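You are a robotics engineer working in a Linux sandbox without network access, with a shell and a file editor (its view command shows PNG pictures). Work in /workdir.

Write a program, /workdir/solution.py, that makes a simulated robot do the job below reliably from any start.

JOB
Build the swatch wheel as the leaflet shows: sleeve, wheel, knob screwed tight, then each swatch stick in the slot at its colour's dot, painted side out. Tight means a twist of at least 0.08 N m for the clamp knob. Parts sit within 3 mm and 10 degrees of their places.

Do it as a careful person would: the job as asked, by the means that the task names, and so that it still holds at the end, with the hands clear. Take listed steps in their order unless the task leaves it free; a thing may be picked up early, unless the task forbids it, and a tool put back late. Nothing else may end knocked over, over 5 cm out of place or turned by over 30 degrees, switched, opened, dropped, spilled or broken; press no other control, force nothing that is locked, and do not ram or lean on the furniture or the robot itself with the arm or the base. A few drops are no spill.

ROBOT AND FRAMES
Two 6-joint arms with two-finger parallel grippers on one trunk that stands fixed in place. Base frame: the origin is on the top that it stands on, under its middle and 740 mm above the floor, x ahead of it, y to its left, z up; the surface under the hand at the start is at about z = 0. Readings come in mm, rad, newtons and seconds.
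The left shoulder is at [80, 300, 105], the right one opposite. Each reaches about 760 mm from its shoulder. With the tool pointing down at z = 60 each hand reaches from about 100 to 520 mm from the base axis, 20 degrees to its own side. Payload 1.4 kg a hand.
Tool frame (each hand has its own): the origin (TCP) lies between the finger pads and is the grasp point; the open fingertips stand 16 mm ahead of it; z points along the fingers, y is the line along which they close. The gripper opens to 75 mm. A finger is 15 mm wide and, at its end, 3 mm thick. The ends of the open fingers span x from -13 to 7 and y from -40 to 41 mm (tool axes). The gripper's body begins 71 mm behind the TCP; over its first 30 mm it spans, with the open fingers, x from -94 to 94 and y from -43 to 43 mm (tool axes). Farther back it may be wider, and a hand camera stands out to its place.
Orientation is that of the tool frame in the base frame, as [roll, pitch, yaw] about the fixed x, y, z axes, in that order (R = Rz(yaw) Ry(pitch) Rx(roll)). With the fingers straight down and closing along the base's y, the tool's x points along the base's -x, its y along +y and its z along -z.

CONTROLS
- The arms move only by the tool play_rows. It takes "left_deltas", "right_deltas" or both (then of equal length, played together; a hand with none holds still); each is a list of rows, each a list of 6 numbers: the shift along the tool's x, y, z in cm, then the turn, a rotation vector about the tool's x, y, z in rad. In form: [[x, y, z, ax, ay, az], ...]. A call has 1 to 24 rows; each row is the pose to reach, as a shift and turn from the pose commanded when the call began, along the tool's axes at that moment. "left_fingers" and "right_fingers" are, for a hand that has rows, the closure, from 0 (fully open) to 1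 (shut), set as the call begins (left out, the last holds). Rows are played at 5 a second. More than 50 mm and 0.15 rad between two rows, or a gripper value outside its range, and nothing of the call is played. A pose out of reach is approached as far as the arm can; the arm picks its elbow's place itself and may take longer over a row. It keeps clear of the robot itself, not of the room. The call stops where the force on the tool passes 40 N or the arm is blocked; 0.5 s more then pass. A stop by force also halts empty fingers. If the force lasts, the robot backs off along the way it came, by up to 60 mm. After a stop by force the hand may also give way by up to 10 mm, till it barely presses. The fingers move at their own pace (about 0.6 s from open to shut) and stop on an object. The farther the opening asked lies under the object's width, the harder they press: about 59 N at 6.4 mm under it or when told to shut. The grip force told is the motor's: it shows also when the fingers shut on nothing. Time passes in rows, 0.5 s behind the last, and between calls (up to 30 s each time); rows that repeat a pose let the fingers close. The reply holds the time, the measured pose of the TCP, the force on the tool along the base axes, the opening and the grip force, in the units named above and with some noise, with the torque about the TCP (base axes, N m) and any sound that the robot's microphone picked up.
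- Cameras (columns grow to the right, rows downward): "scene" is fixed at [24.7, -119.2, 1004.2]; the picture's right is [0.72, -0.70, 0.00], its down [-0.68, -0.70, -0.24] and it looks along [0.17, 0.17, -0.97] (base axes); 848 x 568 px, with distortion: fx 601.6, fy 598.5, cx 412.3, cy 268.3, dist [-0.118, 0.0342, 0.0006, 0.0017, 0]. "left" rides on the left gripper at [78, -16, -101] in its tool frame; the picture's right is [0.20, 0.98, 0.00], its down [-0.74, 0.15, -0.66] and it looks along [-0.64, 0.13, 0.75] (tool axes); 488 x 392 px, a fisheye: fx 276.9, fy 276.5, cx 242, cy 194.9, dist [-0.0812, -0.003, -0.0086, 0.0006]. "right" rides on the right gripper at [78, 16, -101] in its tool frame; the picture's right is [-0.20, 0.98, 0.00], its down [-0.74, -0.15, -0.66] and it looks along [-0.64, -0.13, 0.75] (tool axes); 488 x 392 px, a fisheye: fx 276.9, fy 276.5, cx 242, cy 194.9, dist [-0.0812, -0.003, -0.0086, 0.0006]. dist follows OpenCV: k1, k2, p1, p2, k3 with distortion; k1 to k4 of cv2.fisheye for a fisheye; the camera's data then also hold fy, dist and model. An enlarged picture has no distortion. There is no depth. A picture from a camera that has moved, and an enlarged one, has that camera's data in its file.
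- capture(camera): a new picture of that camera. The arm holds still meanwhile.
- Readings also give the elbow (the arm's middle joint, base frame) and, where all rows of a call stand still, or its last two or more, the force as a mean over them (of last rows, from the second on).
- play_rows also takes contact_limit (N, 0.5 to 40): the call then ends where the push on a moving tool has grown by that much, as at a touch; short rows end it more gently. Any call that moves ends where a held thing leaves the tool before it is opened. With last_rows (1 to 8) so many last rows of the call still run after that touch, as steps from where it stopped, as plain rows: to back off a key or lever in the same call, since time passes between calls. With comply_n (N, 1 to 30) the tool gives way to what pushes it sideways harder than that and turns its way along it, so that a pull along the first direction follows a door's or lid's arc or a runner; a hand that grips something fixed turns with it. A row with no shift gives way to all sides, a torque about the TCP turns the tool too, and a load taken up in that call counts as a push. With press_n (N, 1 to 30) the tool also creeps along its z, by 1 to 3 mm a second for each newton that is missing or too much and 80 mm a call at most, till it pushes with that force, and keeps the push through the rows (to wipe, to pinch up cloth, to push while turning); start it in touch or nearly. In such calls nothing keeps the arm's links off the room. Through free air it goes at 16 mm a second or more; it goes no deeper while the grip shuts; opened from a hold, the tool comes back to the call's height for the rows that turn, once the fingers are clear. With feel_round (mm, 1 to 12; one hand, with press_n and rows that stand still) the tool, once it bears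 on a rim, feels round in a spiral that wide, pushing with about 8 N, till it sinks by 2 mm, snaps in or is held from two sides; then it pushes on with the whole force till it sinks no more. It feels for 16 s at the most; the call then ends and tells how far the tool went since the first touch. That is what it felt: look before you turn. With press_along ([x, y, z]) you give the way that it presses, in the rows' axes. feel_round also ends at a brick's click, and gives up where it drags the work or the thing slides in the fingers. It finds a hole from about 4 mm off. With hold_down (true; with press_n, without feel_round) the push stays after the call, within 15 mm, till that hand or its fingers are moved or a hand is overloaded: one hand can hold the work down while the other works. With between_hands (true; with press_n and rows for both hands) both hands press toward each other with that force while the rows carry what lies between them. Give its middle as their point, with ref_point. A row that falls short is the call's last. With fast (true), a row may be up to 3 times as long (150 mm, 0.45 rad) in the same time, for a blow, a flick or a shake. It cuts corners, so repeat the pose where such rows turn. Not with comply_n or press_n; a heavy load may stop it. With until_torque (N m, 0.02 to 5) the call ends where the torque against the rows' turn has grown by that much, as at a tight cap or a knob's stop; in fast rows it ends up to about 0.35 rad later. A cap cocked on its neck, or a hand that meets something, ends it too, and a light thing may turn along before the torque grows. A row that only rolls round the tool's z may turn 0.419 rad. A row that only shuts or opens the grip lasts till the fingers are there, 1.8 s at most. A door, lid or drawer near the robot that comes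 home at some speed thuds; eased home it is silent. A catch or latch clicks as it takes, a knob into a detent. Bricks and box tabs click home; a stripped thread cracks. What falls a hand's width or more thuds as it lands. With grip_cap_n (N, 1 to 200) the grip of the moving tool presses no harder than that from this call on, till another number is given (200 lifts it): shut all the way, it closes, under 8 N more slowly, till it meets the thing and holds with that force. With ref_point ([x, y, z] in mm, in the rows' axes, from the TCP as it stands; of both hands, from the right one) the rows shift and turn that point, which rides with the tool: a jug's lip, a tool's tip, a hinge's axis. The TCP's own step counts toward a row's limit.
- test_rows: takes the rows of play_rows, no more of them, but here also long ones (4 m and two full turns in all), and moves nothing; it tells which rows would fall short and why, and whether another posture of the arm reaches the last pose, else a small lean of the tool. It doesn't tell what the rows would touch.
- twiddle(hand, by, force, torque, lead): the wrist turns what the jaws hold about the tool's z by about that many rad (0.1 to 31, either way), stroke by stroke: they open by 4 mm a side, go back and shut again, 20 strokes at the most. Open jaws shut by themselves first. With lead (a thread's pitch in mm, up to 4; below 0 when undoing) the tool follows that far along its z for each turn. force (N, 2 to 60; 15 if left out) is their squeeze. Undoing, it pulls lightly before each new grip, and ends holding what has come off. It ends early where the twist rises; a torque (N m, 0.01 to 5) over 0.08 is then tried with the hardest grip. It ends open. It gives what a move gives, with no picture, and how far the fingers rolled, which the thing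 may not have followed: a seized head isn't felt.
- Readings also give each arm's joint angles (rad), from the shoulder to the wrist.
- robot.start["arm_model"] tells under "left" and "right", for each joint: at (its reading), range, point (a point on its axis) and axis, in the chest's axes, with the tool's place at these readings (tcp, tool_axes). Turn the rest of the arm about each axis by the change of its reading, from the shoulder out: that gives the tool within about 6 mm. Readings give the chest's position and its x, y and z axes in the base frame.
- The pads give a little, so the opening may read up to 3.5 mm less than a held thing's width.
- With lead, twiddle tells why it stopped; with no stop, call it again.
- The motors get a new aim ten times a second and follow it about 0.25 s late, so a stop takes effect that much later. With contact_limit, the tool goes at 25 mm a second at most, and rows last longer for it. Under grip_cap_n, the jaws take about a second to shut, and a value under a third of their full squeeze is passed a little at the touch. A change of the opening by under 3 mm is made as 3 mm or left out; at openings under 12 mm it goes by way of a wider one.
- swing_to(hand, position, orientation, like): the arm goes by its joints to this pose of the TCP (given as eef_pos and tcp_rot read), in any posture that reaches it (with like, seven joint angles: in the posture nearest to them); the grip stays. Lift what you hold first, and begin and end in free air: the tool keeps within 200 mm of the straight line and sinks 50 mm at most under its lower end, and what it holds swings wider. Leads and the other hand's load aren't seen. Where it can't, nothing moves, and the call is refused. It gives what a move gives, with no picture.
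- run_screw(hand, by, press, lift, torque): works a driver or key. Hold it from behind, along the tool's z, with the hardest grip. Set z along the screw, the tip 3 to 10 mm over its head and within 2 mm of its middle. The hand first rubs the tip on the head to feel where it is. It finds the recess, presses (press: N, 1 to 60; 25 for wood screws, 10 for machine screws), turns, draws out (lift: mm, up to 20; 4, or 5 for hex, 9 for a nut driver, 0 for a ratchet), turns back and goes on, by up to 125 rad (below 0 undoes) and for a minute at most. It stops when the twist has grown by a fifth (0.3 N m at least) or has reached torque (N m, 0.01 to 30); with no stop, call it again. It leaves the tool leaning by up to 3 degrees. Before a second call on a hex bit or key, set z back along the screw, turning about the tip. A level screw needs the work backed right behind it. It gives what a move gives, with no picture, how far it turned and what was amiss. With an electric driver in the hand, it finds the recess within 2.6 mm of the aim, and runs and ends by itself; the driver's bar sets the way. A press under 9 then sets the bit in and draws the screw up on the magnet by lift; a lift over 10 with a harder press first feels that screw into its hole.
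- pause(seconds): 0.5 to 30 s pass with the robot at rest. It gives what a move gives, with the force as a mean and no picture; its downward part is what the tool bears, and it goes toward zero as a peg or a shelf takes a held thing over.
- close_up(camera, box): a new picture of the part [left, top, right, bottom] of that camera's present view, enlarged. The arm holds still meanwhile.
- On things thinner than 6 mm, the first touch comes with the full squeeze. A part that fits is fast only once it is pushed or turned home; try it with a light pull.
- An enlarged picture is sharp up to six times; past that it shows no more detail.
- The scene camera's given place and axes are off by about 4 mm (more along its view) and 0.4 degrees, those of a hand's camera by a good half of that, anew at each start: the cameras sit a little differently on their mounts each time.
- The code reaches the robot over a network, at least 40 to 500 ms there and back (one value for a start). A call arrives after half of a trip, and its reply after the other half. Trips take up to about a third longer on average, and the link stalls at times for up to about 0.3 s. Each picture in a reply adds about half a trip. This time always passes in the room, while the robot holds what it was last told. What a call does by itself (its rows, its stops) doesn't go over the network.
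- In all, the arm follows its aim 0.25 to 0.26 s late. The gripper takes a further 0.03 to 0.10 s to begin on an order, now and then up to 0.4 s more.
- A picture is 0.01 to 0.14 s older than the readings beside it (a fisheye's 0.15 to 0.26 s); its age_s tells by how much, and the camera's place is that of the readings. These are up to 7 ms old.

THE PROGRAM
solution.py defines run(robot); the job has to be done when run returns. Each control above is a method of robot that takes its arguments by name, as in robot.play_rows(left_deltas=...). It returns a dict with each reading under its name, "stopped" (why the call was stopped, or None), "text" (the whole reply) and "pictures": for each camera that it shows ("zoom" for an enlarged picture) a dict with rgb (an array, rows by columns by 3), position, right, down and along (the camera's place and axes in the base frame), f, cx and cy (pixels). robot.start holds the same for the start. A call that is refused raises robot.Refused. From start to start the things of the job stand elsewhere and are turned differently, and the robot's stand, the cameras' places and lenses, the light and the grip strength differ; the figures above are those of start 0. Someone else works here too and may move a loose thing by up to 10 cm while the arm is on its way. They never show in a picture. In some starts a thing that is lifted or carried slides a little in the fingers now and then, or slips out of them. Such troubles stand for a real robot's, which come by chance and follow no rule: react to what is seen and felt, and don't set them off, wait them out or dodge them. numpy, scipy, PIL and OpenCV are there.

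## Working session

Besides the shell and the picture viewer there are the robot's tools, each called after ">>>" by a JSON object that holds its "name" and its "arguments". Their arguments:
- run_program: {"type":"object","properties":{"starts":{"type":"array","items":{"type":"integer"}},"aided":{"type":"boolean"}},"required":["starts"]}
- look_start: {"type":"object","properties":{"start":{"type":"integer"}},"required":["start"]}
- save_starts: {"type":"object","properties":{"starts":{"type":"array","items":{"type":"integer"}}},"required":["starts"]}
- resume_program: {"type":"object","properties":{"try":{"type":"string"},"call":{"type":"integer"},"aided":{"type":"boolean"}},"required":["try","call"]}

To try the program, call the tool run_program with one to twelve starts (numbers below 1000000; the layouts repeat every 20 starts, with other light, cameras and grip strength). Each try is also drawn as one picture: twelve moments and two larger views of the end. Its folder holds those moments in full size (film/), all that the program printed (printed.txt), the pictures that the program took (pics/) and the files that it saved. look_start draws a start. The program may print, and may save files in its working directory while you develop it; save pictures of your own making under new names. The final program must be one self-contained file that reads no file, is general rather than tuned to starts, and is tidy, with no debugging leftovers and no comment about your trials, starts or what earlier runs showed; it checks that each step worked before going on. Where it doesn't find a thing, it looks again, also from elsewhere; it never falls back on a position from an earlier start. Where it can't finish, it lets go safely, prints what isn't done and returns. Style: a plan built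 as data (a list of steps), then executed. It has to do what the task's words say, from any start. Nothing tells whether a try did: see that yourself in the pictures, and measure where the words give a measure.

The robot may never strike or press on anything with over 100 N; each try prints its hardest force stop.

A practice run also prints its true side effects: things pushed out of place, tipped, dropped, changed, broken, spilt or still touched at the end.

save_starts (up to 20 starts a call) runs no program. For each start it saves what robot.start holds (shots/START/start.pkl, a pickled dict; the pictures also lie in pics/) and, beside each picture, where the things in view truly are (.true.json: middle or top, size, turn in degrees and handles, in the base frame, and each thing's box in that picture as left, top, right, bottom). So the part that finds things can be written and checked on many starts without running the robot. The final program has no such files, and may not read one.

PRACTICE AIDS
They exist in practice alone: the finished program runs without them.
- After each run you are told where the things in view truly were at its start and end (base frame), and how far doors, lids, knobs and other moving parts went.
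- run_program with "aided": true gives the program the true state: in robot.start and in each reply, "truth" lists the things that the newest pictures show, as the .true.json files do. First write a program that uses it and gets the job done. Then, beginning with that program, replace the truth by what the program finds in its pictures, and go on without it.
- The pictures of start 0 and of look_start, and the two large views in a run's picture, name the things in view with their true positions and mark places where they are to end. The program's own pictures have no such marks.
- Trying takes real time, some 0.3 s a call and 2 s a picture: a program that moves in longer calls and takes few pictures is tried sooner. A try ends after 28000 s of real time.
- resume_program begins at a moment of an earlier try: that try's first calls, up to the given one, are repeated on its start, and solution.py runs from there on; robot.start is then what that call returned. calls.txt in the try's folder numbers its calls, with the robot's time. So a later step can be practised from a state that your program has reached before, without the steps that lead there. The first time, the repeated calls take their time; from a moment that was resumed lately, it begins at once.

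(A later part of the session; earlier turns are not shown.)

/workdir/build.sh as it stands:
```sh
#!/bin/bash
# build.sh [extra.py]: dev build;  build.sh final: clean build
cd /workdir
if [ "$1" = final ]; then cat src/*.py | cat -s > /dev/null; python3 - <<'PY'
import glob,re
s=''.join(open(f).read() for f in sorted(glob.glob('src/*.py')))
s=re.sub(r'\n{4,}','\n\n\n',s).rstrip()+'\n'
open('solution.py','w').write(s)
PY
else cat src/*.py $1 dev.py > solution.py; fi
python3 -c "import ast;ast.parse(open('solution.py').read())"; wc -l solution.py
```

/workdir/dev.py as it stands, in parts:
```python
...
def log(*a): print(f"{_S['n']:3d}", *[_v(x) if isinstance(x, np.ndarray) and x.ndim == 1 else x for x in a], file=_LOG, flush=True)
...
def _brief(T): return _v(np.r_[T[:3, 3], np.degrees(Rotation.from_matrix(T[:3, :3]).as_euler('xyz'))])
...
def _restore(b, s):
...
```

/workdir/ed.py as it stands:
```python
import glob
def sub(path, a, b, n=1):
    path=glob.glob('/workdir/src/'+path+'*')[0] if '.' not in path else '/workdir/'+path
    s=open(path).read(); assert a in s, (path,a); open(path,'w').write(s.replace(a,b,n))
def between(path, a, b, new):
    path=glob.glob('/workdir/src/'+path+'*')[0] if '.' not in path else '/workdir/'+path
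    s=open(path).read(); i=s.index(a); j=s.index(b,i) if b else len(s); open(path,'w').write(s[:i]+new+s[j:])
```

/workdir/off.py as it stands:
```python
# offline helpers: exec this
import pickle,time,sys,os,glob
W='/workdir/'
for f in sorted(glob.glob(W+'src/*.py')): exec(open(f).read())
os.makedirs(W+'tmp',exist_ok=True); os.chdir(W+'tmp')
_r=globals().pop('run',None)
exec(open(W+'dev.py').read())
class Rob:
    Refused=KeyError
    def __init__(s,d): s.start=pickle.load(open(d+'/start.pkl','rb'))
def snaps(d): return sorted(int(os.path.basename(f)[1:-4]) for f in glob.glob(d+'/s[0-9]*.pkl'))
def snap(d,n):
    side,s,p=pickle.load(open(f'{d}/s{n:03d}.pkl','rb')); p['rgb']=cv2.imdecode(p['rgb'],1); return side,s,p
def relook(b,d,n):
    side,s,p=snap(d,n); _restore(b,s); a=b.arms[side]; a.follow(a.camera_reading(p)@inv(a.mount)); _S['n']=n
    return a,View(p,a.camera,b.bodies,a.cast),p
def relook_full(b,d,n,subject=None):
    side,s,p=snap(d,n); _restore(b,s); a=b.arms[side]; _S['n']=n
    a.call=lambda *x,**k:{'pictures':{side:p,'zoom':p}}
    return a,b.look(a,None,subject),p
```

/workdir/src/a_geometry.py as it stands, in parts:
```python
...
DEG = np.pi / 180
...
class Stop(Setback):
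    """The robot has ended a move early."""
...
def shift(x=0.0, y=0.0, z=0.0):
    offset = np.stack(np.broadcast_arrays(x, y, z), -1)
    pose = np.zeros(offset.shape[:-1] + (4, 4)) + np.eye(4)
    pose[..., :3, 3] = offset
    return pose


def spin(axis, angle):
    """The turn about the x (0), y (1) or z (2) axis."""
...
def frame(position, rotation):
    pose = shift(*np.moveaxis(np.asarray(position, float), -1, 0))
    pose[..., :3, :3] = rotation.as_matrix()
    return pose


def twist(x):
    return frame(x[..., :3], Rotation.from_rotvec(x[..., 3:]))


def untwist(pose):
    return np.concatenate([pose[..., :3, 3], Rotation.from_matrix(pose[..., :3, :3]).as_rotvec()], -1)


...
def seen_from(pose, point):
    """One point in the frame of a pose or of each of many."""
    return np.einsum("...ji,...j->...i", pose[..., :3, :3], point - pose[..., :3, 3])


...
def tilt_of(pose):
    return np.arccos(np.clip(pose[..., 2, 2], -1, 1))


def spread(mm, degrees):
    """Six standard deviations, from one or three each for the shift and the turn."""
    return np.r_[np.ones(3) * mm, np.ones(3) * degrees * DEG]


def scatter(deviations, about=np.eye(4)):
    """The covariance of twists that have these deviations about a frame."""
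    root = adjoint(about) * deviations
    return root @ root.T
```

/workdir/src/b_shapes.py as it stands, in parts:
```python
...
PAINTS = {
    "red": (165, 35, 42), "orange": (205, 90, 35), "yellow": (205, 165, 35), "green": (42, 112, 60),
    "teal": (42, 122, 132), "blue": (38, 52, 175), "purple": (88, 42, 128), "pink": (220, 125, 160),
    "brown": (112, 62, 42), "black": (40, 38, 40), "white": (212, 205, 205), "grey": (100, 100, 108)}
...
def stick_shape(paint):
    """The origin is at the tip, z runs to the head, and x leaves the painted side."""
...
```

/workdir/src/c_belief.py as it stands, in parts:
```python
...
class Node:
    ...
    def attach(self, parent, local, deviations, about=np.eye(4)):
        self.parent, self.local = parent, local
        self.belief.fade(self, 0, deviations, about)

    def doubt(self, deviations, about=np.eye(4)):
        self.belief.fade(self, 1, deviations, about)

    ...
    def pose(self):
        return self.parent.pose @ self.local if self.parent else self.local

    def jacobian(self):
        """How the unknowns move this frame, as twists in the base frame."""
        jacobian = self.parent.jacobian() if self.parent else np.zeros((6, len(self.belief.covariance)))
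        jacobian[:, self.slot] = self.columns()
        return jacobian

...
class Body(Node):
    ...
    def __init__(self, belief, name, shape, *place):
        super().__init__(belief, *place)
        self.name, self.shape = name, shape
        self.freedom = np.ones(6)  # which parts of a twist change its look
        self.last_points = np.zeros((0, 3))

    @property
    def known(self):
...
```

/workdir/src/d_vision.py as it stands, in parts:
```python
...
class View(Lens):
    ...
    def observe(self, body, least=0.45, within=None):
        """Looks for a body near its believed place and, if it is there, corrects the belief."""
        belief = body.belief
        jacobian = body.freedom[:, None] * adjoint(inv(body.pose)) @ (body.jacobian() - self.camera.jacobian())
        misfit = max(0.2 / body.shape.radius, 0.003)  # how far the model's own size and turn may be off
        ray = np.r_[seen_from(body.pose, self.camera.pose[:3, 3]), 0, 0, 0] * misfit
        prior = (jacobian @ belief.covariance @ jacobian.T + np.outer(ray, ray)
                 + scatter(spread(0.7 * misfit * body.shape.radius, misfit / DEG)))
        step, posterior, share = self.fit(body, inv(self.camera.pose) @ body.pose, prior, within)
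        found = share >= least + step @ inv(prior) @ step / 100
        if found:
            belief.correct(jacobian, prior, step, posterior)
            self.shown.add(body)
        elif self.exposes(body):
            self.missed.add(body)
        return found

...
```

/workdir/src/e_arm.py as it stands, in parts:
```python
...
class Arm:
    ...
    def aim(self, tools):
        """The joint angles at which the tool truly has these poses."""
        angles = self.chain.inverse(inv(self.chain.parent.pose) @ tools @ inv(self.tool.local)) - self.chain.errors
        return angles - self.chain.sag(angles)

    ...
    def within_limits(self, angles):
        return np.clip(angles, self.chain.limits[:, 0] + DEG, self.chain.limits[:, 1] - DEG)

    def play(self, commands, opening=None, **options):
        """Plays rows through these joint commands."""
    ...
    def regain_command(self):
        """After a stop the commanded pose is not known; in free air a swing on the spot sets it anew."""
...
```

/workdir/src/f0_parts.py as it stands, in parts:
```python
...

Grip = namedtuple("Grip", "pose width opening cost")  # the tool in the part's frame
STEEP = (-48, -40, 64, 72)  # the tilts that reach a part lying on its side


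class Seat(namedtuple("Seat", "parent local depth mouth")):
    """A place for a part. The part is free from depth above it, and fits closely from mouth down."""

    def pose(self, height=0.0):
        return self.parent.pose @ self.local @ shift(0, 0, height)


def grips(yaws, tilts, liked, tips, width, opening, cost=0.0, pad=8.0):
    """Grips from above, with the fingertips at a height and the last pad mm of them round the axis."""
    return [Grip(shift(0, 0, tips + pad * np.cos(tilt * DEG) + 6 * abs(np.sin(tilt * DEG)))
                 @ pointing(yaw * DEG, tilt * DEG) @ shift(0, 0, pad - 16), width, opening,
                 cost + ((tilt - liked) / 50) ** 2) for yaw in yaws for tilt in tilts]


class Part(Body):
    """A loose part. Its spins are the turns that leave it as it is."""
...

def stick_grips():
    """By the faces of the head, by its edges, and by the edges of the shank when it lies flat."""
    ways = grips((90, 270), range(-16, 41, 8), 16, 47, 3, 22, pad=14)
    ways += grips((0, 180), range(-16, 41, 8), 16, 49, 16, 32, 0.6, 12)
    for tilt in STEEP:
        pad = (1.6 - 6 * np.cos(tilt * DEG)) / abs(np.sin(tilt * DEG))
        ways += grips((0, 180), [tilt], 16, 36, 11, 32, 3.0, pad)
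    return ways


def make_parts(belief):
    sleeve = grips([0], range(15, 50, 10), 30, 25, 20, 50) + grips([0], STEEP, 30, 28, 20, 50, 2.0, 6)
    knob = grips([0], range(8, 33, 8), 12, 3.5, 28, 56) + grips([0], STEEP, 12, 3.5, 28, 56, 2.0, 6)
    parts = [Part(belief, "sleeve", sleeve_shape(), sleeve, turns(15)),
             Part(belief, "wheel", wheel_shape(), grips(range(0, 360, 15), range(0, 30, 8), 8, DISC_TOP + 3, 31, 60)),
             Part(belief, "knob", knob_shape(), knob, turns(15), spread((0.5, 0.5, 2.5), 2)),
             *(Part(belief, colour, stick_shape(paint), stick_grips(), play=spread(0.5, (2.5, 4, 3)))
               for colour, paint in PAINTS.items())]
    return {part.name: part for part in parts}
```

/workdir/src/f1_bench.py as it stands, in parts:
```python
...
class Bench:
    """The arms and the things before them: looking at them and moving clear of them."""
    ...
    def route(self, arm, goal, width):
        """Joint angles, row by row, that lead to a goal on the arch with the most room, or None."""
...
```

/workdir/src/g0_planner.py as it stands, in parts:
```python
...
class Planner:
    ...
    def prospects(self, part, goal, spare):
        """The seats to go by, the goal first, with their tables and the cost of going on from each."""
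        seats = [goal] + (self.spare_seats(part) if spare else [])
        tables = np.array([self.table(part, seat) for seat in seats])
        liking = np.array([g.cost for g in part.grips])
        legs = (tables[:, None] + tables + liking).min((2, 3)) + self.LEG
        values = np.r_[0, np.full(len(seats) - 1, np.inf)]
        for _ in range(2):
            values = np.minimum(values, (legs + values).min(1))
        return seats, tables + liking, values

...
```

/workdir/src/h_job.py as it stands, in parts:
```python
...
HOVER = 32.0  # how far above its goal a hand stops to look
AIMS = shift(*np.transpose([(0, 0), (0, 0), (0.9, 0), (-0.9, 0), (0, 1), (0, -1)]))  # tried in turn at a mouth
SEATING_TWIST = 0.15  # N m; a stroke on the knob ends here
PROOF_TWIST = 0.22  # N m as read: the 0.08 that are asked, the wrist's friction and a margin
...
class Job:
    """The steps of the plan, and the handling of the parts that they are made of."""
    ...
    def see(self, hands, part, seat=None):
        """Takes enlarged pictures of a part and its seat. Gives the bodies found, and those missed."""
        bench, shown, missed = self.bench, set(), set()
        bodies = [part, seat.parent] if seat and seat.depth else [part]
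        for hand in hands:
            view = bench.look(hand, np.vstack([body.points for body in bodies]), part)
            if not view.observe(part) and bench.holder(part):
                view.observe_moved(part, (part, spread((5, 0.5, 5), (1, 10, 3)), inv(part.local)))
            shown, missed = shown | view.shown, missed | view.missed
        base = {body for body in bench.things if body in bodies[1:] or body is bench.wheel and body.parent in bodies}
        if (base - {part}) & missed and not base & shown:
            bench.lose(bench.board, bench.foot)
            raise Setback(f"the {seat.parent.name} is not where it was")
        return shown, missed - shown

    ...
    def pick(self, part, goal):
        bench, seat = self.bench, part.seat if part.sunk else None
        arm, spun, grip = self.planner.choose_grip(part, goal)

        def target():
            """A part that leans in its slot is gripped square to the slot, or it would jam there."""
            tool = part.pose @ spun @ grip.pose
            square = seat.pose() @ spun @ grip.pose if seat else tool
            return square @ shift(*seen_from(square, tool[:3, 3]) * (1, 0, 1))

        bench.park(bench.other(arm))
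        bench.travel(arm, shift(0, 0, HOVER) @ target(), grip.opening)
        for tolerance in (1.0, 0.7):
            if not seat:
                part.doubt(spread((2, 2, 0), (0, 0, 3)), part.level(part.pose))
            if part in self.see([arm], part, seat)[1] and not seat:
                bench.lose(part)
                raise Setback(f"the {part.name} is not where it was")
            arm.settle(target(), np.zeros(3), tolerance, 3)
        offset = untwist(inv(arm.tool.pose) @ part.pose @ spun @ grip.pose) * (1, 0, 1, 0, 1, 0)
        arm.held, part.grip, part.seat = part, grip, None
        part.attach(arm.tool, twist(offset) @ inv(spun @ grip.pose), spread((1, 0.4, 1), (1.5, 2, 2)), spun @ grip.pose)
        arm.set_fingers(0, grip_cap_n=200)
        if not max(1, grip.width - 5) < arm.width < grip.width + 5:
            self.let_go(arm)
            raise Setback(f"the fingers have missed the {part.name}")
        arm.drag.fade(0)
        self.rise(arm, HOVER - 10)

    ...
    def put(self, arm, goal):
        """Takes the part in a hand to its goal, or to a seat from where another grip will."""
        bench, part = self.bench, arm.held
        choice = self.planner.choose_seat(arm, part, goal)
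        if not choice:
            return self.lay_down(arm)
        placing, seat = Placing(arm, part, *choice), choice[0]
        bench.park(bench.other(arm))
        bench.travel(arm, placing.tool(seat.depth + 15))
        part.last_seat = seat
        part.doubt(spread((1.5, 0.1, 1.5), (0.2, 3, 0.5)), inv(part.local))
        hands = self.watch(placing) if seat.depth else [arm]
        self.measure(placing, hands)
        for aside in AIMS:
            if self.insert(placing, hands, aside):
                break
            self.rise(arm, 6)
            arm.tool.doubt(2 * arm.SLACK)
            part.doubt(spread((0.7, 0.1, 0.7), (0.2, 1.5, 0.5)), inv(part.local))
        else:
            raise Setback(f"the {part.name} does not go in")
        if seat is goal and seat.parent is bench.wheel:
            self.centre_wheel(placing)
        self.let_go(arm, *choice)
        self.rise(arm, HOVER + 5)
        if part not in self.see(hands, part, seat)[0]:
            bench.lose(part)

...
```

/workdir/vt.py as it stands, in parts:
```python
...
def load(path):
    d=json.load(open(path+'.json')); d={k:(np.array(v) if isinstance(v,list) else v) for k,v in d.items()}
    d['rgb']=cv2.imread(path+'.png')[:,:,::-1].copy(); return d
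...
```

View /workdir/tmp/a.png

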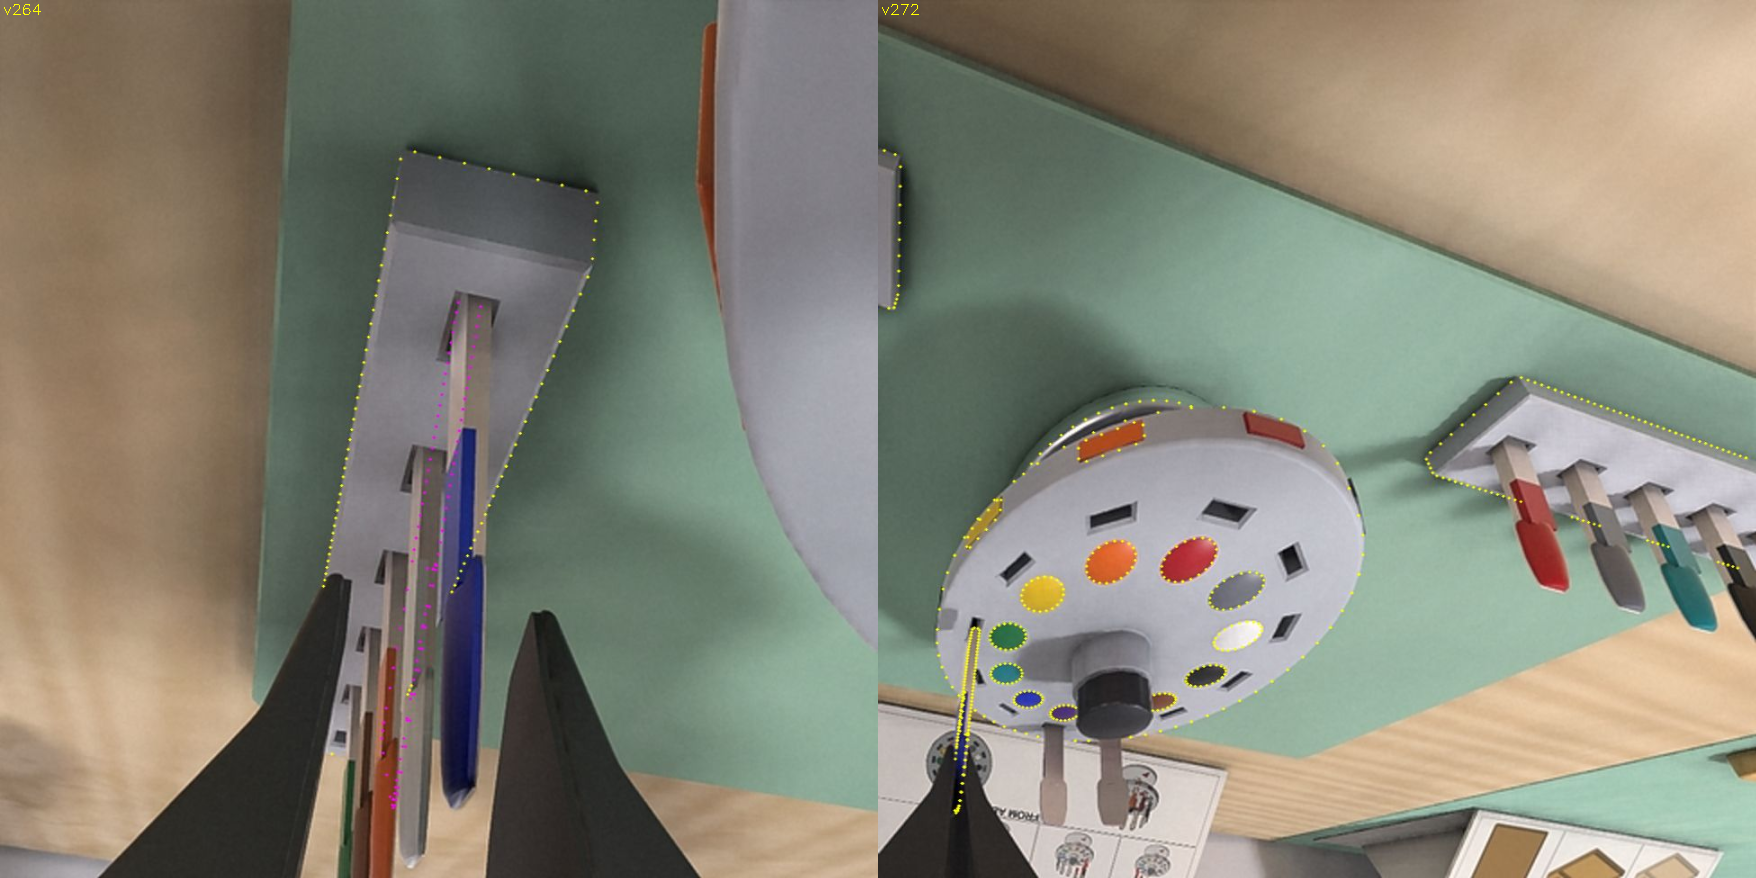

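```bash
cd /workdir && ls runs/018_start25/pics | head -8; ls runs/018_start25/pics | wc -l; cat > tmp/inhand.py <<'E'
exec(open('/workdir/off.py').read())
rows=[]
for s in (25,27,30,32,36,37):
    d=f'/workdir/runs/018_start{s}'; b=Bench(Rob(d)); last={}
    for n in snaps(d):
        side,sn,p=pickle.load(open(f'{d}/s{n:03d}.pkl','rb')); _restore(b,sn)
        cur={a.held.name for a in b.arms.values() if a.held}
        for k in list(last):
            if k not in cur: rows.append(last.pop(k))
        for a in b.arms.values():
            if a.held in b.sticks:
                g=a.held.grip
                dev=untwist(a.held.local@g.pose)/spread(1,1)   # in tool frame
                ax=a.held.local[:3,0]
                # twist about stick z and lean about stick y, relative to the pad plane
                m=untwist(g.pose@a.held.local)/spread(1,1)
                last[a.held.name]=(s,n,a.side[0],a.held.name,g.width,round(180-np.degrees(tilt_of(g.pose))),dev,m,a.width)
for w in (3,16):
    R=[r for r in rows if r[4]==w]
    D=np.array([r[6] for r in R]); M=np.array([r[7] for r in R])
    print('width',w,len(R),'tool mean',D.mean(0),'sd',D.std(0)); print('   stick-frame rot mean',M[:,3:].mean(0),'sd',M[:,3:].std(0))
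    for r in R:
        if abs(r[7][5])>1.8: print('   ',r[:6],r[7],r[8])
E
python3 tmp/inhand.py
```

```text
000_left.json
000_left.png
000_right.json
000_right.png
000_scene.json
000_scene.png
006_left.json
006_left.png
424
width 3 90 tool mean [ 0.04  0.06  0.01  0.07 -0.58  0.1 ] sd [1.22 0.28 1.12 1.01 0.88 1.68]
   stick-frame rot mean [ 0.09 -0.11 -0.13] sd [1.05 0.49 1.9 ]
    (25, 457, 'l', 'blue', 3, 32) [-0.57  0.65 -0.24  0.61 -0.01  4.87] 2.2
    (25, 579, 'r', 'white', 3, 24) [ 0.36 -1.21 -0.08 -1.09 -0.5   2.26] 2.2
    (25, 610, 'l', 'black', 3, 8) [ 0.53 -0.69 -1.33 -1.1  -0.72 -3.08] 2.2
    (25, 637, 'r', 'brown', 3, 32) [ 0.05 -2.37  1.24 -1.75  0.06  2.16] 2.2
    (25, 687, 'l', 'green', 3, 32) [-0.23  3.32 -1.29  1.54 -0.23  2.68] 2.2
    (25, 739, 'r', 'orange', 3, 24) [-0.2  -0.92  0.5  -0.89  0.27 -2.26] 2.2
    (27, 395, 'r', 'white', 3, 24) [ 0.59  1.01  0.65 -0.29 -0.6   2.31] 2.2
    (27, 419, 'l', 'black', 3, 16) [ 0.51 -4.24 -1.33 -2.51 -0.53 -3.26] 2.2
    (27, 532, 'l', 'green', 3, 40) [-0.27  0.06 -0.45  0.61  0.17 -2.79] 2.2
    (27, 584, 'r', 'orange', 3, 24) [ 0.02 -1.33  0.95  0.7  -0.19 -3.25] 2.2
    (30, 252, 'l', 'blue', 3, 32) [-0.59 -0.5  -0.85  0.33  0.67 -2.36] 2.4
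    (30, 352, 'l', 'grey', 3, 24) [ 0.34  1.32  1.12  1.44 -0.47 -1.93] 2.4
    (30, 400, 'l', 'black', 3, 16) [ 0.56 -0.2   0.36 -0.19 -0.44 -2.74] 2.4
    (30, 448, 'l', 'brown', 3, 32) [-0.12  0.44  2.65 -0.03 -0.1  -2.34] 2.4
    (30, 526, 'r', 'orange', 3, 24) [ 0.1  -0.38  0.71 -1.84 -0.05 -1.86] 2.4
    (32, 564, 'l', 'teal', 3, 32) [-0.63  3.68  0.05  0.84  1.82  5.94] 2.2
    (32, 617, 'r', 'white', 3, 24) [ 0.48  0.19  0.75 -0.17 -0.51  2.04] 2.2
    (32, 644, 'l', 'black', 3, 16) [-0.16 -0.58  1.1   1.17 -0.53  3.01] 2.2
    (32, 698, 'l', 'brown', 3, 24) [-0.63 -1.35  1.77 -0.56  0.23 -3.61] 2.2
    (32, 776, 'r', 'orange', 3, 24) [ 0.19  1.47  1.53  0.89 -0.08 -1.85] 2.2
    (36, 326, 'l', 'teal', 3, 32) [-0.09 -0.46  0.37  0.15  0.22 -2.2 ] 2.2
    (36, 398, 'r', 'white', 3, 24) [ 0.18 -0.58 -1.16 -1.1  -0.23  1.9 ] 2.2
    (36, 537, 'l', 'yellow', 3, 24) [ 0.46 -0.85  0.29  0.23 -0.63  3.98] 2.2
    (37, 234, 'r', 'purple', 3, 16) [-0.19  6.24  1.02  2.46 -0.06  2.71] 2.3
    (37, 317, 'r', 'blue', 3, 32) [ 0.11 -1.22  0.32 -1.08 -0.54  3.68] 2.3
    (37, 423, 'r', 'white', 3, 24) [ 0.13  0.21 -0.94 -0.86 -0.22  1.95] 2.3
    (37, 452, 'l', 'black', 3, 8) [ 0.69 -0.08  0.5  -1.06 -0.73 -3.  ] 2.3
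    (37, 503, 'l', 'brown', 3, 32) [ 0.59  0.04  0.41 -0.14  0.13  3.19] 2.3
    (37, 530, 'l', 'green', 3, 32) [ 0.08  5.1   1.34  1.53  0.04 -2.72] 2.4
    (37, 615, 'l', 'red', 3, 32) [ 0.25 -0.28  0.88  0.13 -0.11 -2.26] 2.3
width 16 0 tool mean nan sd nan/workdir/tmp/inhand.py:21: RuntimeWarning: Mean of empty slice.
  print('width',w,len(R),'tool mean',D.mean(0),'sd',D.std(0)); print('   stick-frame rot mean',M[:,3:].mean(0),'sd',M[:,3:].std(0))
numpy/_core/_methods.py:144: RuntimeWarning: invalid value encountered in scalar divide
  ret = ret.dtype.type(ret / rcount)
numpy/_core/_methods.py:222: RuntimeWarning: Degrees of freedom <= 0 for slice
  ret = _var(a, axis=axis, dtype=dtype, out=out, ddof=ddof,
numpy/_core/_methods.py:180: RuntimeWarning: invalid value encountered in divide
  arrmean = um.true_divide(arrmean, div, out=arrmean,
numpy/_core/_methods.py:214: RuntimeWarning: invalid value encountered in scalar divide
  ret = ret.dtype.type(ret / rcount)
Traceback (most recent call last):
  File "/workdir/tmp/inhand.py", line 21, in <module>
    print('width',w,len(R),'tool mean',D.mean(0),'sd',D.std(0)); print('   stick-frame rot mean',M[:,3:].mean(0),'sd',M[:,3:].std(0))
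                                                                                                 ~^^^^^^
IndexError: too many indices for array: array is 1-dimensional, but 2 were indexed
```

```bash
cd /workdir && n=$(grep -n "BLOCKED blue" runs/018_start32/log.txt | head -1 | cut -d: -f1); sed -n $((n-34)),$((n+18))p runs/018_start32/log.txt | cut -c1-170
```

```text
239 r PIC [113, 0, 310, 196]
239    ok rack n80 s0.86 x2 [-0.9 0.3 0.2 0.1 0.0 0.2]
239    ok foot n24 s1.00 x5 [-0.9 0.4 -1.1 0.0 -0.0 0.2]
239    FAIL blue n104 s0.32 x9 [0.4 0.1 0.3 0.8 0.7 -8.4]
240 r play_ 8 [231.8 -93.6 71.5 179.4 7.4 -90.1] w 22.3 F [-0.3 0.6 0.6] 
241 r PIC [83, 0, 332, 249]
241    ok rack n74 s0.86 x3 [-1.0 -0.4 0.5 -0.0 0.0 0.0]
241    ok foot n66 s0.97 x3 [-0.2 0.8 0.3 0.1 0.0 -0.1]
241    ok blue n111 s0.88 x1 [0.1 -0.3 -0.1 0.3 -3.7 -0.8]
242 r play_ 2 [230.8 -93.9 71.6 179.3 7.3 -90.8] w 22.3 F [-0.4 -1.2 -1.2] 
243 r play_ 2 [231.4 -93.8 72.6 179.5 7.5 -90.1] w 22.3 F [0.5 2.0 -1.2] 
244 r play_ 4 [231.5 -93.7 73.5 179.6 7.7 -90.1] w 2.2 F [-0.6 -0.2 -0.3] T [-0.01, 0.02, 0.02] G 60.3 
245 r play_ 4 [232.9 -91.5 89.3 179.9 8.0 -89.9] w 2.2 F [0.3 1.0 -1.2] 
246 r play_ 3 [232.3 -92.0 107.7 179.9 8.0 -89.8] w 2.2 F [0.1 -0.4 -1.7] 
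246 PLAN seat rack SPARE [230.5 -263.5 10.0 -0.1 0.0 -0.2] q [7.0 -22.0 120.0 84.0 7.0 90.0] 0.4s
247 r play_ 15 [285.6 -155.7 210.7 175.7 8.6 172.7] w 2.2 F [1.9 1.8 0.9] 
248 r play_ 14 [232.1 -259.3 102.8 179.9 7.5 90.5] w 2.2 F [0.9 0.7 0.2] off [1.7 3.8 29.8 0.5 -0.2 0.8] 
249 l play_ 16 [173.7 -64.2 118.4 -179.9 58.0 106.2] w 75.0 F [-0.1 1.5 0.5] 
250 r PIC [93, 0, 327, 234]
250    ok rack n89 s0.99 x2 [-1.3 0.4 0.4 0.0 0.1 -0.1]
250    ok blue n110 s0.87 x2 [-0.3 -0.9 -0.2 -1.5 0.9 -0.3]
251 l PIC [208, 9, 366, 167]
251    ok rack n134 s0.96 x2 [0.8 0.8 0.1 0.2 -0.1 0.0]
251    ok blue n91 s0.57 x5 [0.5 -1.9 -2.4 -0.0 0.5 0.1]
252 r play_ 3 [232.0 -261.9 92.0 177.2 6.5 89.8] w 2.2 F [0.0 0.7 1.4] off [4.1 0.6 17.4 0.1 -2.0 0.1] 
253 r play_ 2 [232.0 -261.9 89.9 178.3 6.6 90.8] w 2.2 F [0.6 0.3 0.9] off [2.9 0.5 15.2 -0.1 -0.9 1.1] 
254 r PIC [92, 0, 323, 231]
254    ok rack n88 s1.00 x1 [-0.3 0.1 0.2 -0.0 0.0 0.1]
254    ok blue n110 s0.75 x0 [0.1 0.3 0.3 0.0 0.0 -0.2]
255 l PIC [211, 8, 365, 162]
255    ok rack n133 s0.94 x7 [-0.3 0.3 0.8 0.1 -0.0 0.1]
255    ok blue n90 s0.60 x1 [0.2 -0.8 -0.2 -0.2 0.3 -0.0]
256 r play_ 4 [234.8 -261.3 85.2 -177.8 7.0 91.3] w 2.2 F [0.2 -1.6 11.9] off [1.4 0.5 10.4 -0.5 3.0 0.9] 
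257 r play_ 4 [230.3 -262.5 85.3 178.1 6.3 89.9] w 2.2 F [-1.2 -1.3 14.3] off [1.5 0.3 10.5 0.3 -1.1 -0.0] 
257 BLOCKED blue 2
258 r play_ 2 [229.0 -262.6 89.6 178.3 6.3 89.8] w 2.2 F [-0.2 -0.3 -1.8] off [0.1 0.1 14.8 0.2 -0.9 -0.1] 
259 r play_ 2 [232.2 -262.2 89.7 177.5 6.2 89.8] w 2.2 F [-0.1 -0.1 -0.3] off [4.1 0.6 14.9 0.3 -1.6 -0.1] 
260 r play_ 2 [231.1 -262.4 89.5 177.8 6.2 89.6] w 2.2 F [-0.7 -0.7 0.7] off [2.7 0.4 14.7 0.3 -1.4 -0.3] 
261 r PIC [89, 0, 321, 231]
261    ok rack n90 s1.00 x0 [-0.3 -0.3 0.4 -0.1 0.1 0.1]
261    ok blue n110 s0.73 x1 [-0.1 0.6 0.5 0.4 0.2 -0.3]
262 l PIC [211, 8, 365, 162]
262    ok rack n134 s0.95 x5 [-0.4 -0.2 0.5 0.1 -0.0 0.1]
262    ok blue n92 s0.57 x6 [0.2 -0.4 -1.7 -0.3 0.8 0.2]
263 r play_ 2 [230.3 -263.5 90.1 177.6 6.3 90.1] w 2.2 F [1.8 0.0 -1.6] off [2.0 -0.6 14.9 0.6 -1.3 0.0] 
264 r play_ 2 [230.2 -262.7 90.3 177.5 6.3 90.3] w 2.2 F [1.1 -0.4 -0.8] off [2.0 0.2 15.1 0.6 -1.4 0.2] 
265 r play_ 5 [232.4 -262.3 84.6 -178.3 6.6 90.8] w 2.2 F [-1.8 -0.8 10.4] off [-0.5 0.2 9.4 0.2 2.7 0.3] 
266 r play_ 3 [229.3 -261.8 84.8 178.4 6.6 90.5] w 2.2 F [-0.7 -1.6 13.5] off [0.1 0.7 9.6 0.2 -0.6 0.3] 
266 BLOCKED blue 2
267 r play_ 2 [227.7 -262.0 92.2 178.7 6.6 90.5] w 2.2 F [-0.3 0.6 -2.3] off [-1.8 0.5 17.0 0.2 -0.3 0.3] 
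268 r play_ 2 [231.9 -262.2 90.2 178.5 6.6 90.3] w 2.2 F [-0.2 0.8 0.9] off [2.7 0.4 15.0 0.2 -0.5 0.1] 
269 r PIC [90, 0, 322, 231]
269    ok rack n89 s1.00 x1 [-1.8 0.1 0.2 -0.0 0.1 -0.2]
```

```bash
cd /workdir && sed -n 168,245p runs/018_start25/log.txt | grep -v "ok rack" | cut -c1-170
```

```text
 77 PLAN seat foot goal [292.4 34.8 110.4 -0.1 0.1 1.5] q [54.0 18.0 69.0 71.0 3.0 8.0] 0.0s
 78 r play_ 9 [290.7 33.1 161.3 179.4 24.5 -133.6] w 27.0 F [0.0 -0.7 0.0] off [0.2 0.4 29.4 0.8 -0.7 0.2] 
 79 l play_ 14 [253.1 175.2 224.9 179.9 49.7 106.0] w 74.9 F [1.7 0.8 1.1] 
 80 r PIC [123, 0, 329, 206]
 80    ok wheel n272 s0.98 x5 [0.2 0.5 0.7 -0.3 0.5 -0.1]
 80    ok foot n16 s0.72 x1 [-0.1 0.1 -0.2 -0.1 -0.1 0.0]
 80    ok knob n34 s0.97 x1 [-0.9 -0.1 2.2 0.1 0.9 -0.0]
 81 l PIC [178, 0, 326, 147]
 81    ok wheel n322 s0.92 x2 [0.4 -0.0 0.8 -0.3 0.2 -0.1]
 81    ok foot n79 s0.59 x3 [-0.0 -0.1 -0.4 -0.2 0.2 0.1]
 81    ok knob n31 s0.81 x2 [-1.7 -0.6 0.8 -0.3 0.1 -0.0]
 82 r play_ 5 [289.7 34.0 140.4 179.8 25.3 -133.7] w 27.0 F [1.8 1.8 1.0] off [-1.6 1.1 11.1 0.6 -0.5 -0.2] 
 83 r play_ 2 [291.5 35.4 141.2 -180.0 25.8 -133.7] w 27.0 F [1.1 0.8 0.8] off [0.9 1.4 11.9 0.6 -1.0 -0.3] 
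 84 r play_ 2 [291.1 33.4 139.0 -179.4 25.4 -132.5] w 27.0 F [1.8 2.0 0.3] off [-0.6 -0.3 9.7 -0.0 -0.7 0.7] 
 85 r PIC [126, 0, 335, 209]
 85    ok wheel n245 s0.99 x2 [-0.4 0.4 -0.1 -0.0 0.2 -0.2]
 85    ok knob n36 s0.92 x0 [-0.1 0.0 0.1 0.2 0.3 0.0]
 86 l PIC [187, 0, 317, 129]
 86    ok wheel n318 s0.92 x3 [0.2 0.2 0.5 -0.1 0.0 -0.1]
 86    ok foot n67 s0.67 x0 [0.1 -0.3 -0.3 -0.0 0.0 0.1]
 86    ok knob n30 s0.77 x0 [-0.4 -0.8 -0.1 -0.2 -0.1 -0.0]
 87 r play_ 2 [291.0 33.2 139.3 -179.6 25.4 -133.0] w 27.0 F [1.3 0.8 0.2] off [-0.9 -0.3 10.1 0.1 -0.5 0.2] 
 88 r play_ 2 [291.1 33.3 139.6 -179.6 25.4 -133.0] w 27.0 F [-2.1 -2.5 -1.8] off [-0.7 -0.3 10.4 0.1 -0.6 0.2] 
 89 r play_ 2 [291.1 33.3 139.6 -179.6 25.4 -133.0] w 27.0 F [-1.1 -0.7 -1.8] off [-0.7 -0.3 10.4 0.1 -0.6 0.2] 
 90 r play_ 2 [291.8 34.4 142.0 -179.7 25.8 -133.0] w 27.0 F [-2.9 -2.1 -2.4] off [0.6 0.4 12.8 0.2 -0.9 0.2] 
 91 r play_ 2 [291.8 34.5 141.9 -179.7 25.8 -133.0] w 27.0 F [0.2 0.5 0.1] off [0.7 0.4 12.7 0.2 -0.9 0.2] 
 92 r play_ 6 [292.3 35.1 134.9 -179.5 24.7 -133.0] w 27.0 F [-1.8 -2.3 3.9] off [1.1 0.5 5.7 -0.2 0.1 0.2] 
 93 r play_ 2 [292.2 34.3 135.3 -179.8 25.9 -133.3] w 27.0 F [2.4 1.7 4.3] off [0.9 0.1 6.1 0.3 -0.9 0.0] 
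 93 BLOCKED knob 2
 94 r play_ 2 [291.7 33.9 141.3 -179.8 25.8 -133.3] w 27.0 F [-1.3 -2.2 -1.8] off [0.2 -0.0 12.1 0.3 -0.8 -0.0] 
 95 r PIC [124, 0, 334, 209]
 95    ok wheel n248 s0.98 x0 [0.2 -0.1 -0.2 -0.2 0.1 0.1]
 95    ok knob n36 s0.93 x0 [-0.0 0.0 0.0 0.1 0.2 0.0]
 96 l PIC [186, 0, 318, 131]
 96    ok wheel n318 s0.91 x4 [0.3 0.2 0.7 -0.0 0.0 -0.1]
 96    ok foot n71 s0.68 x1 [0.1 -0.3 -0.2 -0.0 -0.1 0.2]
 96    ok knob n29 s0.87 x0 [-0.3 -1.1 -0.3 0.5 -0.1 -0.0]
 97 r play_ 2 [291.7 33.5 141.2 -179.9 25.7 -133.4] w 27.0 F [0.3 -1.1 -0.4] off [-0.1 -0.1 12.0 0.6 -0.7 -0.2] 
 98 r play_ 6 [292.2 34.1 134.2 -179.7 24.6 -133.4] w 27.0 F [-2.9 -3.5 2.6] off [0.4 -0.0 5.1 0.1 0.3 -0.2] 
 99 r play_ 2 [291.4 33.4 135.2 -179.8 25.8 -133.3] w 27.0 F [0.8 0.6 3.8] off [-0.3 -0.0 6.0 0.5 -0.8 -0.1] 
 99 BLOCKED knob 2
100 r play_ 2 [291.1 33.1 140.1 -179.7 25.6 -133.2] w 27.0 F [-1.8 -3.2 -2.4] off [-0.8 -0.1 10.9 0.4 -0.6 -0.1] 
101 r play_ 2 [292.6 34.1 140.0 -179.3 26.0 -132.1] w 27.0 F [-0.7 0.6 -0.7] off [1.2 -0.2 10.8 0.2 -1.1 0.9] 
102 r PIC [126, 0, 335, 209]
102    ok wheel n243 s0.99 x0 [-0.1 0.4 -0.0 0.1 0.2 -0.2]
102    ok knob n36 s0.92 x0 [0.1 0.0 -0.1 0.1 0.0 0.0]
103 l PIC [187, 0, 319, 131]
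103    ok wheel n318 s0.91 x0 [-0.1 0.4 0.4 -0.0 -0.0 0.1]
103    ok foot n69 s0.72 x1 [0.0 -0.2 -0.2 -0.1 -0.1 0.2]
103    ok knob n30 s0.81 x0 [-0.5 -1.3 -0.6 -0.0 -0.1 -0.0]
104 r play_ 2 [292.1 33.7 139.9 -179.4 26.0 -132.6] w 27.0 F [0.4 -0.2 -2.0] off [0.5 -0.3 10.7 0.3 -1.1 0.3] 
105 r play_ 5 [292.5 34.3 134.9 -179.4 25.3 -132.6] w 27.0 F [-1.7 -2.9 3.9] off [0.9 -0.1 5.7 0.1 -0.5 0.3] 
106 r play_ 2 [292.3 34.5 135.0 -179.5 25.4 -132.9] w 27.0 F [0.2 0.3 7.1] off [0.9 0.2 5.9 0.2 -0.5 0.0] 
106 BLOCKED knob 2
107 r play_ 2 [291.6 33.7 138.1 -179.4 24.9 -132.9] w 27.0 F [-2.5 -2.1 -2.3] off [-0.3 -0.1 8.9 0.0 -0.0 -0.0] 
108 r PIC [126, 0, 335, 209]
108    ok wheel n244 s0.99 x2 [1.2 0.6 1.7 0.2 -0.2 -0.1]
108    ok knob n36 s0.86 x0 [0.3 0.0 -0.1 0.2 -0.4 0.0]
109 l PIC [189, 0, 318, 128]
109    ok wheel n318 s0.91 x0 [-0.1 0.4 0.1 -0.1 0.1 0.1]
109    ok foot n67 s0.72 x2 [0.1 -0.3 -0.4 -0.1 -0.1 0.3]
109    ok knob n29 s0.76 x13 [1.0 1.0 1.4 1.0 0.1 0.0]
110 r play_ 2 [291.0 34.1 138.4 180.0 24.7 -132.6] w 27.0 F [1.2 2.0 0.2] off [-0.3 0.6 9.2 0.8 -0.4 0.4] 
111 r play_ 2 [291.0 34.1 139.0 180.0 24.8 -132.6] w 27.0 F [0.0 0.0 -1.1] off [-0.3 0.6 9.8 0.9 -0.5 0.4] 
112 r play_ 2 [290.9 34.0 139.4 180.0 24.8 -132.6] w 27.0 F [-0.3 -0.1 0.2] off [-0.4 0.6 10.3 0.9 -0.5 0.4] 
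113 r play_ 2 [290.5 33.4 140.4 180.0 24.8 -132.5] w 27.0 F [-1.4 -0.9 -1.5] off [-1.1 0.3 11.2 0.9 -0.5 0.5] 
114 r play_ 5 [290.7 33.4 129.4 -179.7 23.1 -132.4] w 27.0 F [-1.3 -1.7 2.0] off [-1.4 -0.0 0.2 0.2 1.1 0.4] 
115 r play_ 2 [290.9 33.2 130.0 -179.5 23.6 -132.8] w 27.0 F [2.4 2.0 4.0] off [-1.3 -0.3 0.8 0.1 0.5 -0.1] 
116 r play_ 4 [290.8 33.1 130.0 -179.5 24.0 -132.9] w 55.8 F [0.6 1.1 -0.3] 
117 r play_ 6 [292.1 31.2 167.1 -179.4 24.0 -133.2] w 55.8 F [-1.4 -2.3 -1.1] 
118 r PIC [151, 0, 314, 162]
118    ok wheel n236 s0.99 x1 [-0.0 0.4 -0.4 -0.1 0.0 -0.1]
118    ok knob n42 s0.79 x1 [-0.2 0.2 1.8 1.8 1.1 0.0]
```

```bash
cd /workdir && python3 - <<'E'
from ed import *
sub('c_','''        self.freedom = np.ones(6)  # which parts of a twist change its look
''','''        self.freedom = np.ones(6)  # which parts of a twist change its look
        share = max(0.2 / shape.radius, 0.003)
        self.misfit = spread(0.7 * share * shape.radius, share / DEG)  # how far off a fit of the model may be
''')
sub('d_','''        misfit = max(0.2 / body.shape.radius, 0.003)  # how far the model's own size and turn may be off
        ray = np.r_[seen_from(body.pose, self.camera.pose[:3, 3]), 0, 0, 0] * misfit
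        prior = (jacobian @ belief.covariance @ jacobian.T + np.outer(ray, ray)
                 + scatter(spread(0.7 * misfit * body.shape.radius, misfit / DEG)))
''','''        ray = np.r_[seen_from(body.pose, self.camera.pose[:3, 3]), 0, 0, 0] * body.misfit[3]
        prior = jacobian @ belief.covariance @ jacobian.T + np.outer(ray, ray) + scatter(body.misfit)
''')
sub('f0','''Grip = namedtuple("Grip", "pose width opening cost")  # the tool in the part's frame
STEEP = (-48, -40, 64, 72)  # the tilts that reach a part lying on its side

''','''STEEP = (-48, -40, 64, 72)  # the tilts that reach a part lying on its side


class Grip(namedtuple("Grip", "pose width opening cost")):
    """A way to hold a part; the pose is the tool's, in the part's frame."""

    def slip(self, mm, degrees):
        """The deviations of a part that slides and swivels between the pads. A flat face stays flat on them."""
        rocking = degrees * (0.15 if self.width < 6 else 0.5)
        return spread((mm, 0.1 * mm, mm), (rocking, degrees, rocking))

''')
between('f0','''def stick_grips():''','''def make_parts''','''class Stick(Part):
    """A swatch stick. It is held by the faces or edges of its head, or by its shank when it lies flat."""

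    def __init__(self, belief, colour):
        ways = grips((90, 270), range(-16, 41, 8), 16, 47, 3, 22, pad=14)
        ways += grips((0, 180), range(-16, 41, 8), 16, 49, 16, 32, 0.6, 12)
        for tilt in STEEP:
            pad = (1.6 - 6 * np.cos(tilt * DEG)) / abs(np.sin(tilt * DEG))
            ways += grips((0, 180), [tilt], 16, 36, 11, 32, 3.0, pad)
        super().__init__(belief, colour, stick_shape(PAINTS[colour]), ways, play=spread(0.5, (2.5, 4, 1.5)))
        self.misfit[5] = 3 * DEG  # its outline tells little of a turn about its length


''')
sub('f0','''             *(Part(belief, colour, stick_shape(paint), stick_grips(), play=spread(0.5, (2.5, 4, 3)))
               for colour, paint in PAINTS.items())]''','''             *(Stick(belief, colour) for colour in PAINTS)]''')
sub('h_','''(part, spread((5, 0.5, 5), (1, 10, 3)), inv(part.local))''','''(part, part.grip.slip(5, 10), inv(part.local))''')
sub('h_','''        part.attach(arm.tool, twist(offset) @ inv(spun @ grip.pose), spread((1, 0.4, 1), (1.5, 2, 2)), spun @ grip.pose)
''','''        part.attach(arm.tool, twist(offset) @ inv(spun @ grip.pose), spread(0.4, 0.3))
        part.doubt(grip.slip(1, 2), inv(part.local))
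''')
sub('h_','''part.doubt(spread((1.5, 0.1, 1.5), (0.2, 3, 0.5)), inv(part.local))''','''part.doubt(part.grip.slip(1.5, 3), inv(part.local))''')
sub('h_','''part.doubt(spread((0.7, 0.1, 0.7), (0.2, 1.5, 0.5)), inv(part.local))''','''part.doubt(part.grip.slip(0.7, 1.5), inv(part.local))''')
sub('h_','''AIMS = shift(*np.transpose([(0, 0), (0, 0), (0.9, 0), (-0.9, 0), (0, 1), (0, -1)]))  # tried in turn at a mouth
''','''AIMS = [shift(x, y) @ spin(2, degrees * DEG) for x, y, degrees in (  # tried in turn at the mouth of a seat
    (0, 0, 0), (0, 0, 0), (1, 0, 0), (-1, 0, 0), (0, 1.3, 0), (0, -1.3, 0), (0, 0, 4), (0, 0, -4))]
''')
sub('g0','''        values = np.r_[0, np.full(len(seats) - 1, np.inf)]
''','''        legs += np.array([[self.LEG * (seat.parent in self.bench.racks)] for seat in seats])  # hard to aim at
        values = np.r_[0, np.full(len(seats) - 1, np.inf)]
''')
E
grep -n "Grip(" dev.py mock.py src/*.py | head; ./build.sh && python3 mock.py 0 | tail -5; grep -E "SPARE" tmp/m/log.txt | cut -c1-120
```

```text
dev.py:34:    for k, (g, t) in s.get('parts', {}).items(): b.parts[k].grip, b.parts[k].seat = g and Grip(*g), t and Seat(nodes[t[0]], *t[1:])
src/f0_parts.py:7:class Grip(namedtuple("Grip", "pose width opening cost")):
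src/f0_parts.py:25:    return [Grip(shift(0, 0, tips + pad * np.cos(tilt * DEG) + 6 * abs(np.sin(tilt * DEG)))
1953 solution.py
The swatch wheel is built.
229 PLAN seat wheel SPARE [295.0 -32.0 75.0 0.0 0.0 -90.0] q [-61.0 19.0 66.0 77.0 -28.0 -57.0] 0.4s
282 PLAN seat wheel SPARE [295.0 -32.0 75.0 0.0 0.0 -90.0] q [-61.0 19.0 66.0 77.0 -28.0 -57.0] 0.4s
413 PLAN seat wheel SPARE [295.0 -32.0 75.0 0.0 0.0 90.0] q [56.0 6.0 83.0 71.0 26.0 51.0] 0.4s
```

```bash
cd /workdir && cat > inj.py <<'E'

# dev only: lets parts fall, to test the recovery
_DROPS = {}
def _drop(arm):
    part = arm.held; _DROPS.pop(part.name); log('DROP', part.name, _brief(part.pose))
    here = np.tile(arm.origin, (4, 1))
    arm.play(here, part.grip.width + 8); arm.play(here, 0); arm.sent = None
    raise Stop('a held thing has left the tool')
_rise0, _travel0 = Job.rise, Bench.travel
def _rise(self, arm, height):
    _rise0(self, arm, height)
    if arm.held and _DROPS.get(arm.held.name) == 0: _drop(arm)
def _travel(self, arm, tool, opening=None):
    f = arm.held and _DROPS.get(arm.held.name)
    if f:
        arm.regain_command(); path = self.route(arm, arm.within_limits(arm.aim(tool)), arm.width)
        arm.play(path[:max(1, int(f * len(path)))] + arm.drag.bias); _drop(arm)
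    _travel0(self, arm, tool, opening)
Job.rise, Bench.travel = _rise, _travel
E
grep -n "===== fit pink" runs/018_start30/log.txt; grep -n "PIC" runs/018_start30/log.txt | awk '{print $1,$2,$3}' | sed -n 28,50p | tr '\n' ';'; grep -n "=====" runs/018_start30/log.txt | head -8; grep -n -B8 -A12 "left the tool" runs/017_start35/log.txt | cut -c1-220 | head -60
```

```text
357:183 ===== fit pink
195: 90 l;208: 99 r;211:100 l PIC;220:103 l PIC;231:110 l PIC;241:116 l PIC;250:121 l PIC;260:127 l PIC;269:132 l PIC;279:138 l PIC;290:145 l PIC;299:150 l PIC;309:156 l PIC;318:161 l PIC;327:166 l PIC;338:173 l PIC;352:182 l PIC;360:185 l PIC;364:187 l PIC;376:196 l PIC;380:197 r PIC;386:199 l PIC;390:200 r PIC;1:  0 ===== survey
58: 18 ===== fit sleeve
114: 46 ===== fit wheel
164: 72 ===== fit knob
217:100 ===== tighten knob
357:183 ===== fit pink
409:206 ===== fit purple
467:234 ===== fit blue
115- 45 l play_ 10 [364.1 250.6 73.5 -179.3 15.1 160.9] w 60.1 F [4.0 -0.1 0.4] 
116- 46 l PIC [116, 0, 397, 280]
117- 46    ok wheel n295 s0.94 x7 [1.6 1.7 2.8 -0.3 -0.2 0.4]
118- 47 l play_ 6 [364.6 256.2 43.0 180.0 15.8 162.1] w 60.1 F [-0.1 -0.6 1.1] 
119- 48 l PIC [88, 0, 409, 320]
120- 48    ok wheel n254 s0.95 x1 [1.3 -1.2 -0.3 -0.1 0.0 -0.2]
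121- 49 l play_ 2 [366.6 256.3 41.3 180.0 16.0 162.5] w 60.1 F [0.2 0.7 2.5] 
122- 50 l play_ 4 [366.6 256.3 41.2 180.0 16.0 162.5] w 31.2 F [1.1 0.4 -0.4] T [-0.01, 0.0, 0.05] G 57.9 
123: 51 l play_ 4 [368.1 255.7 65.0 180.0 16.3 162.5] w 0.0 F [-2.6 1.0 -1.6] stopped in row 4 (left hand): the held thing left the tool; the commanded pose is now the measured one stopped in row 4 (left hand): the held 
124: 51 SETBACK the left arm: stopped in row 4 (left hand): the held thing left the tool; the commanded pose is now the measured one
125- 52 l play_ 4 [368.1 255.7 65.2 180.0 16.3 162.5] w 59.8 F [0.6 0.2 -0.1] 
126- 53 l play_ 6 [369.0 255.6 105.4 179.9 16.5 162.5] w 59.8 F [-0.6 -0.1 -2.9] 
127- 54 l swing 0 [369.0 255.5 105.4 180.0 16.5 162.6] w 59.8 F [-0.4 0.9 0.1] 
128- 55 r swing 0 [268.0 -355.0 236.6 -179.5 24.9 164.7] w 49.9 F [-0.8 -0.3 -0.5] 
129- 56 l play_ 4 [337.6 252.2 143.5 -179.4 9.4 179.7] w 74.8 F [0.7 -0.3 -1.3] 
130- 57 l PIC 
131- 57    ok foot n20 s1.00 x2 [1.6 0.3 0.3 -0.0 -0.1 0.1]
132- 57    ok finger n53 s0.98 x0 [0.0 0.0 0.0 -0.0 0.0 -0.0]
133- 57    ok finger n53 s1.00 x0 [0.0 0.1 -0.0 -0.0 -0.0 -0.0]
134- 57       search wheel 98892 score 0.52 [367.0 257.0 8.0 0.0 0.0 30.0] 3.4s
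135- 57       search wheel 120 score 0.42 [364.9 254.6 8.1 -0.0 -0.0 26.9] 0.0s
136- 57    ok wheel n302 s0.93 x1 [-0.7 0.2 1.1 -0.0 0.1 -0.0]
--
140- 59    ok wheel n299 s0.95 x1 [1.9 -0.1 -0.7 -0.1 -0.0 -0.7]
141- 60 l play_ 9 [365.0 254.2 42.9 180.0 16.7 161.3] w 59.8 F [0.9 -1.3 1.8] 
142- 61 l play_ 2 [364.3 255.1 41.4 179.8 16.2 161.3] w 59.8 F [-0.9 0.7 0.7] 
143- 62 l PIC [87, 0, 411, 324]
144- 62    ok wheel n251 s0.94 x2 [-0.6 -0.4 0.9 -0.0 0.1 0.6]
145- 63 l play_ 4 [363.9 255.3 40.6 179.7 16.1 161.3] w 31.2 F [-1.9 0.4 -0.1] T [-0.02, -0.05, -0.01] G 57.8 
146- 64 l play_ 4 [360.8 255.8 59.1 180.0 15.0 161.4] w 31.9 F [-1.2 -0.3 -4.9] 
147- 64 PLAN seat foot [293.6 33.3 71.4 -0.1 0.1 0.7] q [-48.0 13.0 81.0 70.0 1.0 -5.0] 0.0s
148: 65 l play_ 10 [361.2 255.8 69.1 179.8 15.9 161.3] w 0.0 F [-2.2 0.6 -1.6] stopped in row 1 (left hand): the held thing left the tool; the commanded pose is now the measured one stopped in row 1 (left hand): the held
149: 65 SETBACK the left arm: stopped in row 1 (left hand): the held thing left the tool; the commanded pose is now the measured one
150- 66 l play_ 4 [361.7 255.7 70.0 179.8 16.0 161.3] w 60.1 F [1.0 0.6 0.8] 
151- 67 l play_ 6 [363.1 255.5 112.1 179.7 16.7 161.2] w 60.1 F [0.3 0.0 -0.8] 
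152- 68 l swing 0 [363.1 255.5 112.2 179.7 16.7 161.2] w 60.1 F [-1.6 0.4 -0.1] 
153- 69 r swing 0 [268.1 -354.9 236.7 -179.5 24.9 164.7] w 49.9 F [0.4 0.3 -0.8] 
154- 70 l play_ 4 [330.1 253.7 144.4 -179.6 9.8 179.7] w 75.0 F [-0.3 1.3 -1.9] 
155- 71 l PIC 
156- 71    ok foot n22 s1.00 x1 [0.5 0.7 -0.0 -0.0 -0.1 0.0]
157- 71    ok finger n53 s0.98 x0 [-0.0 -0.0 -0.0 -0.0 -0.0 -0.0]
158- 71    ok finger n53 s1.00 x0 [0.0 0.1 0.0 -0.0 0.0 -0.0]
159- 71       search wheel 98964 score 0.60 [360.0 257.0 8.0 0.0 0.0 30.0] 2.0s
160- 71       search wheel 120 score 0.42 [360.9 255.5 8.1 -0.0 -0.0 27.3] 0.0s
161- 71    ok wheel n302 s0.93 x1 [-0.4 0.2 0.8 -0.0 0.1 -0.0]
```

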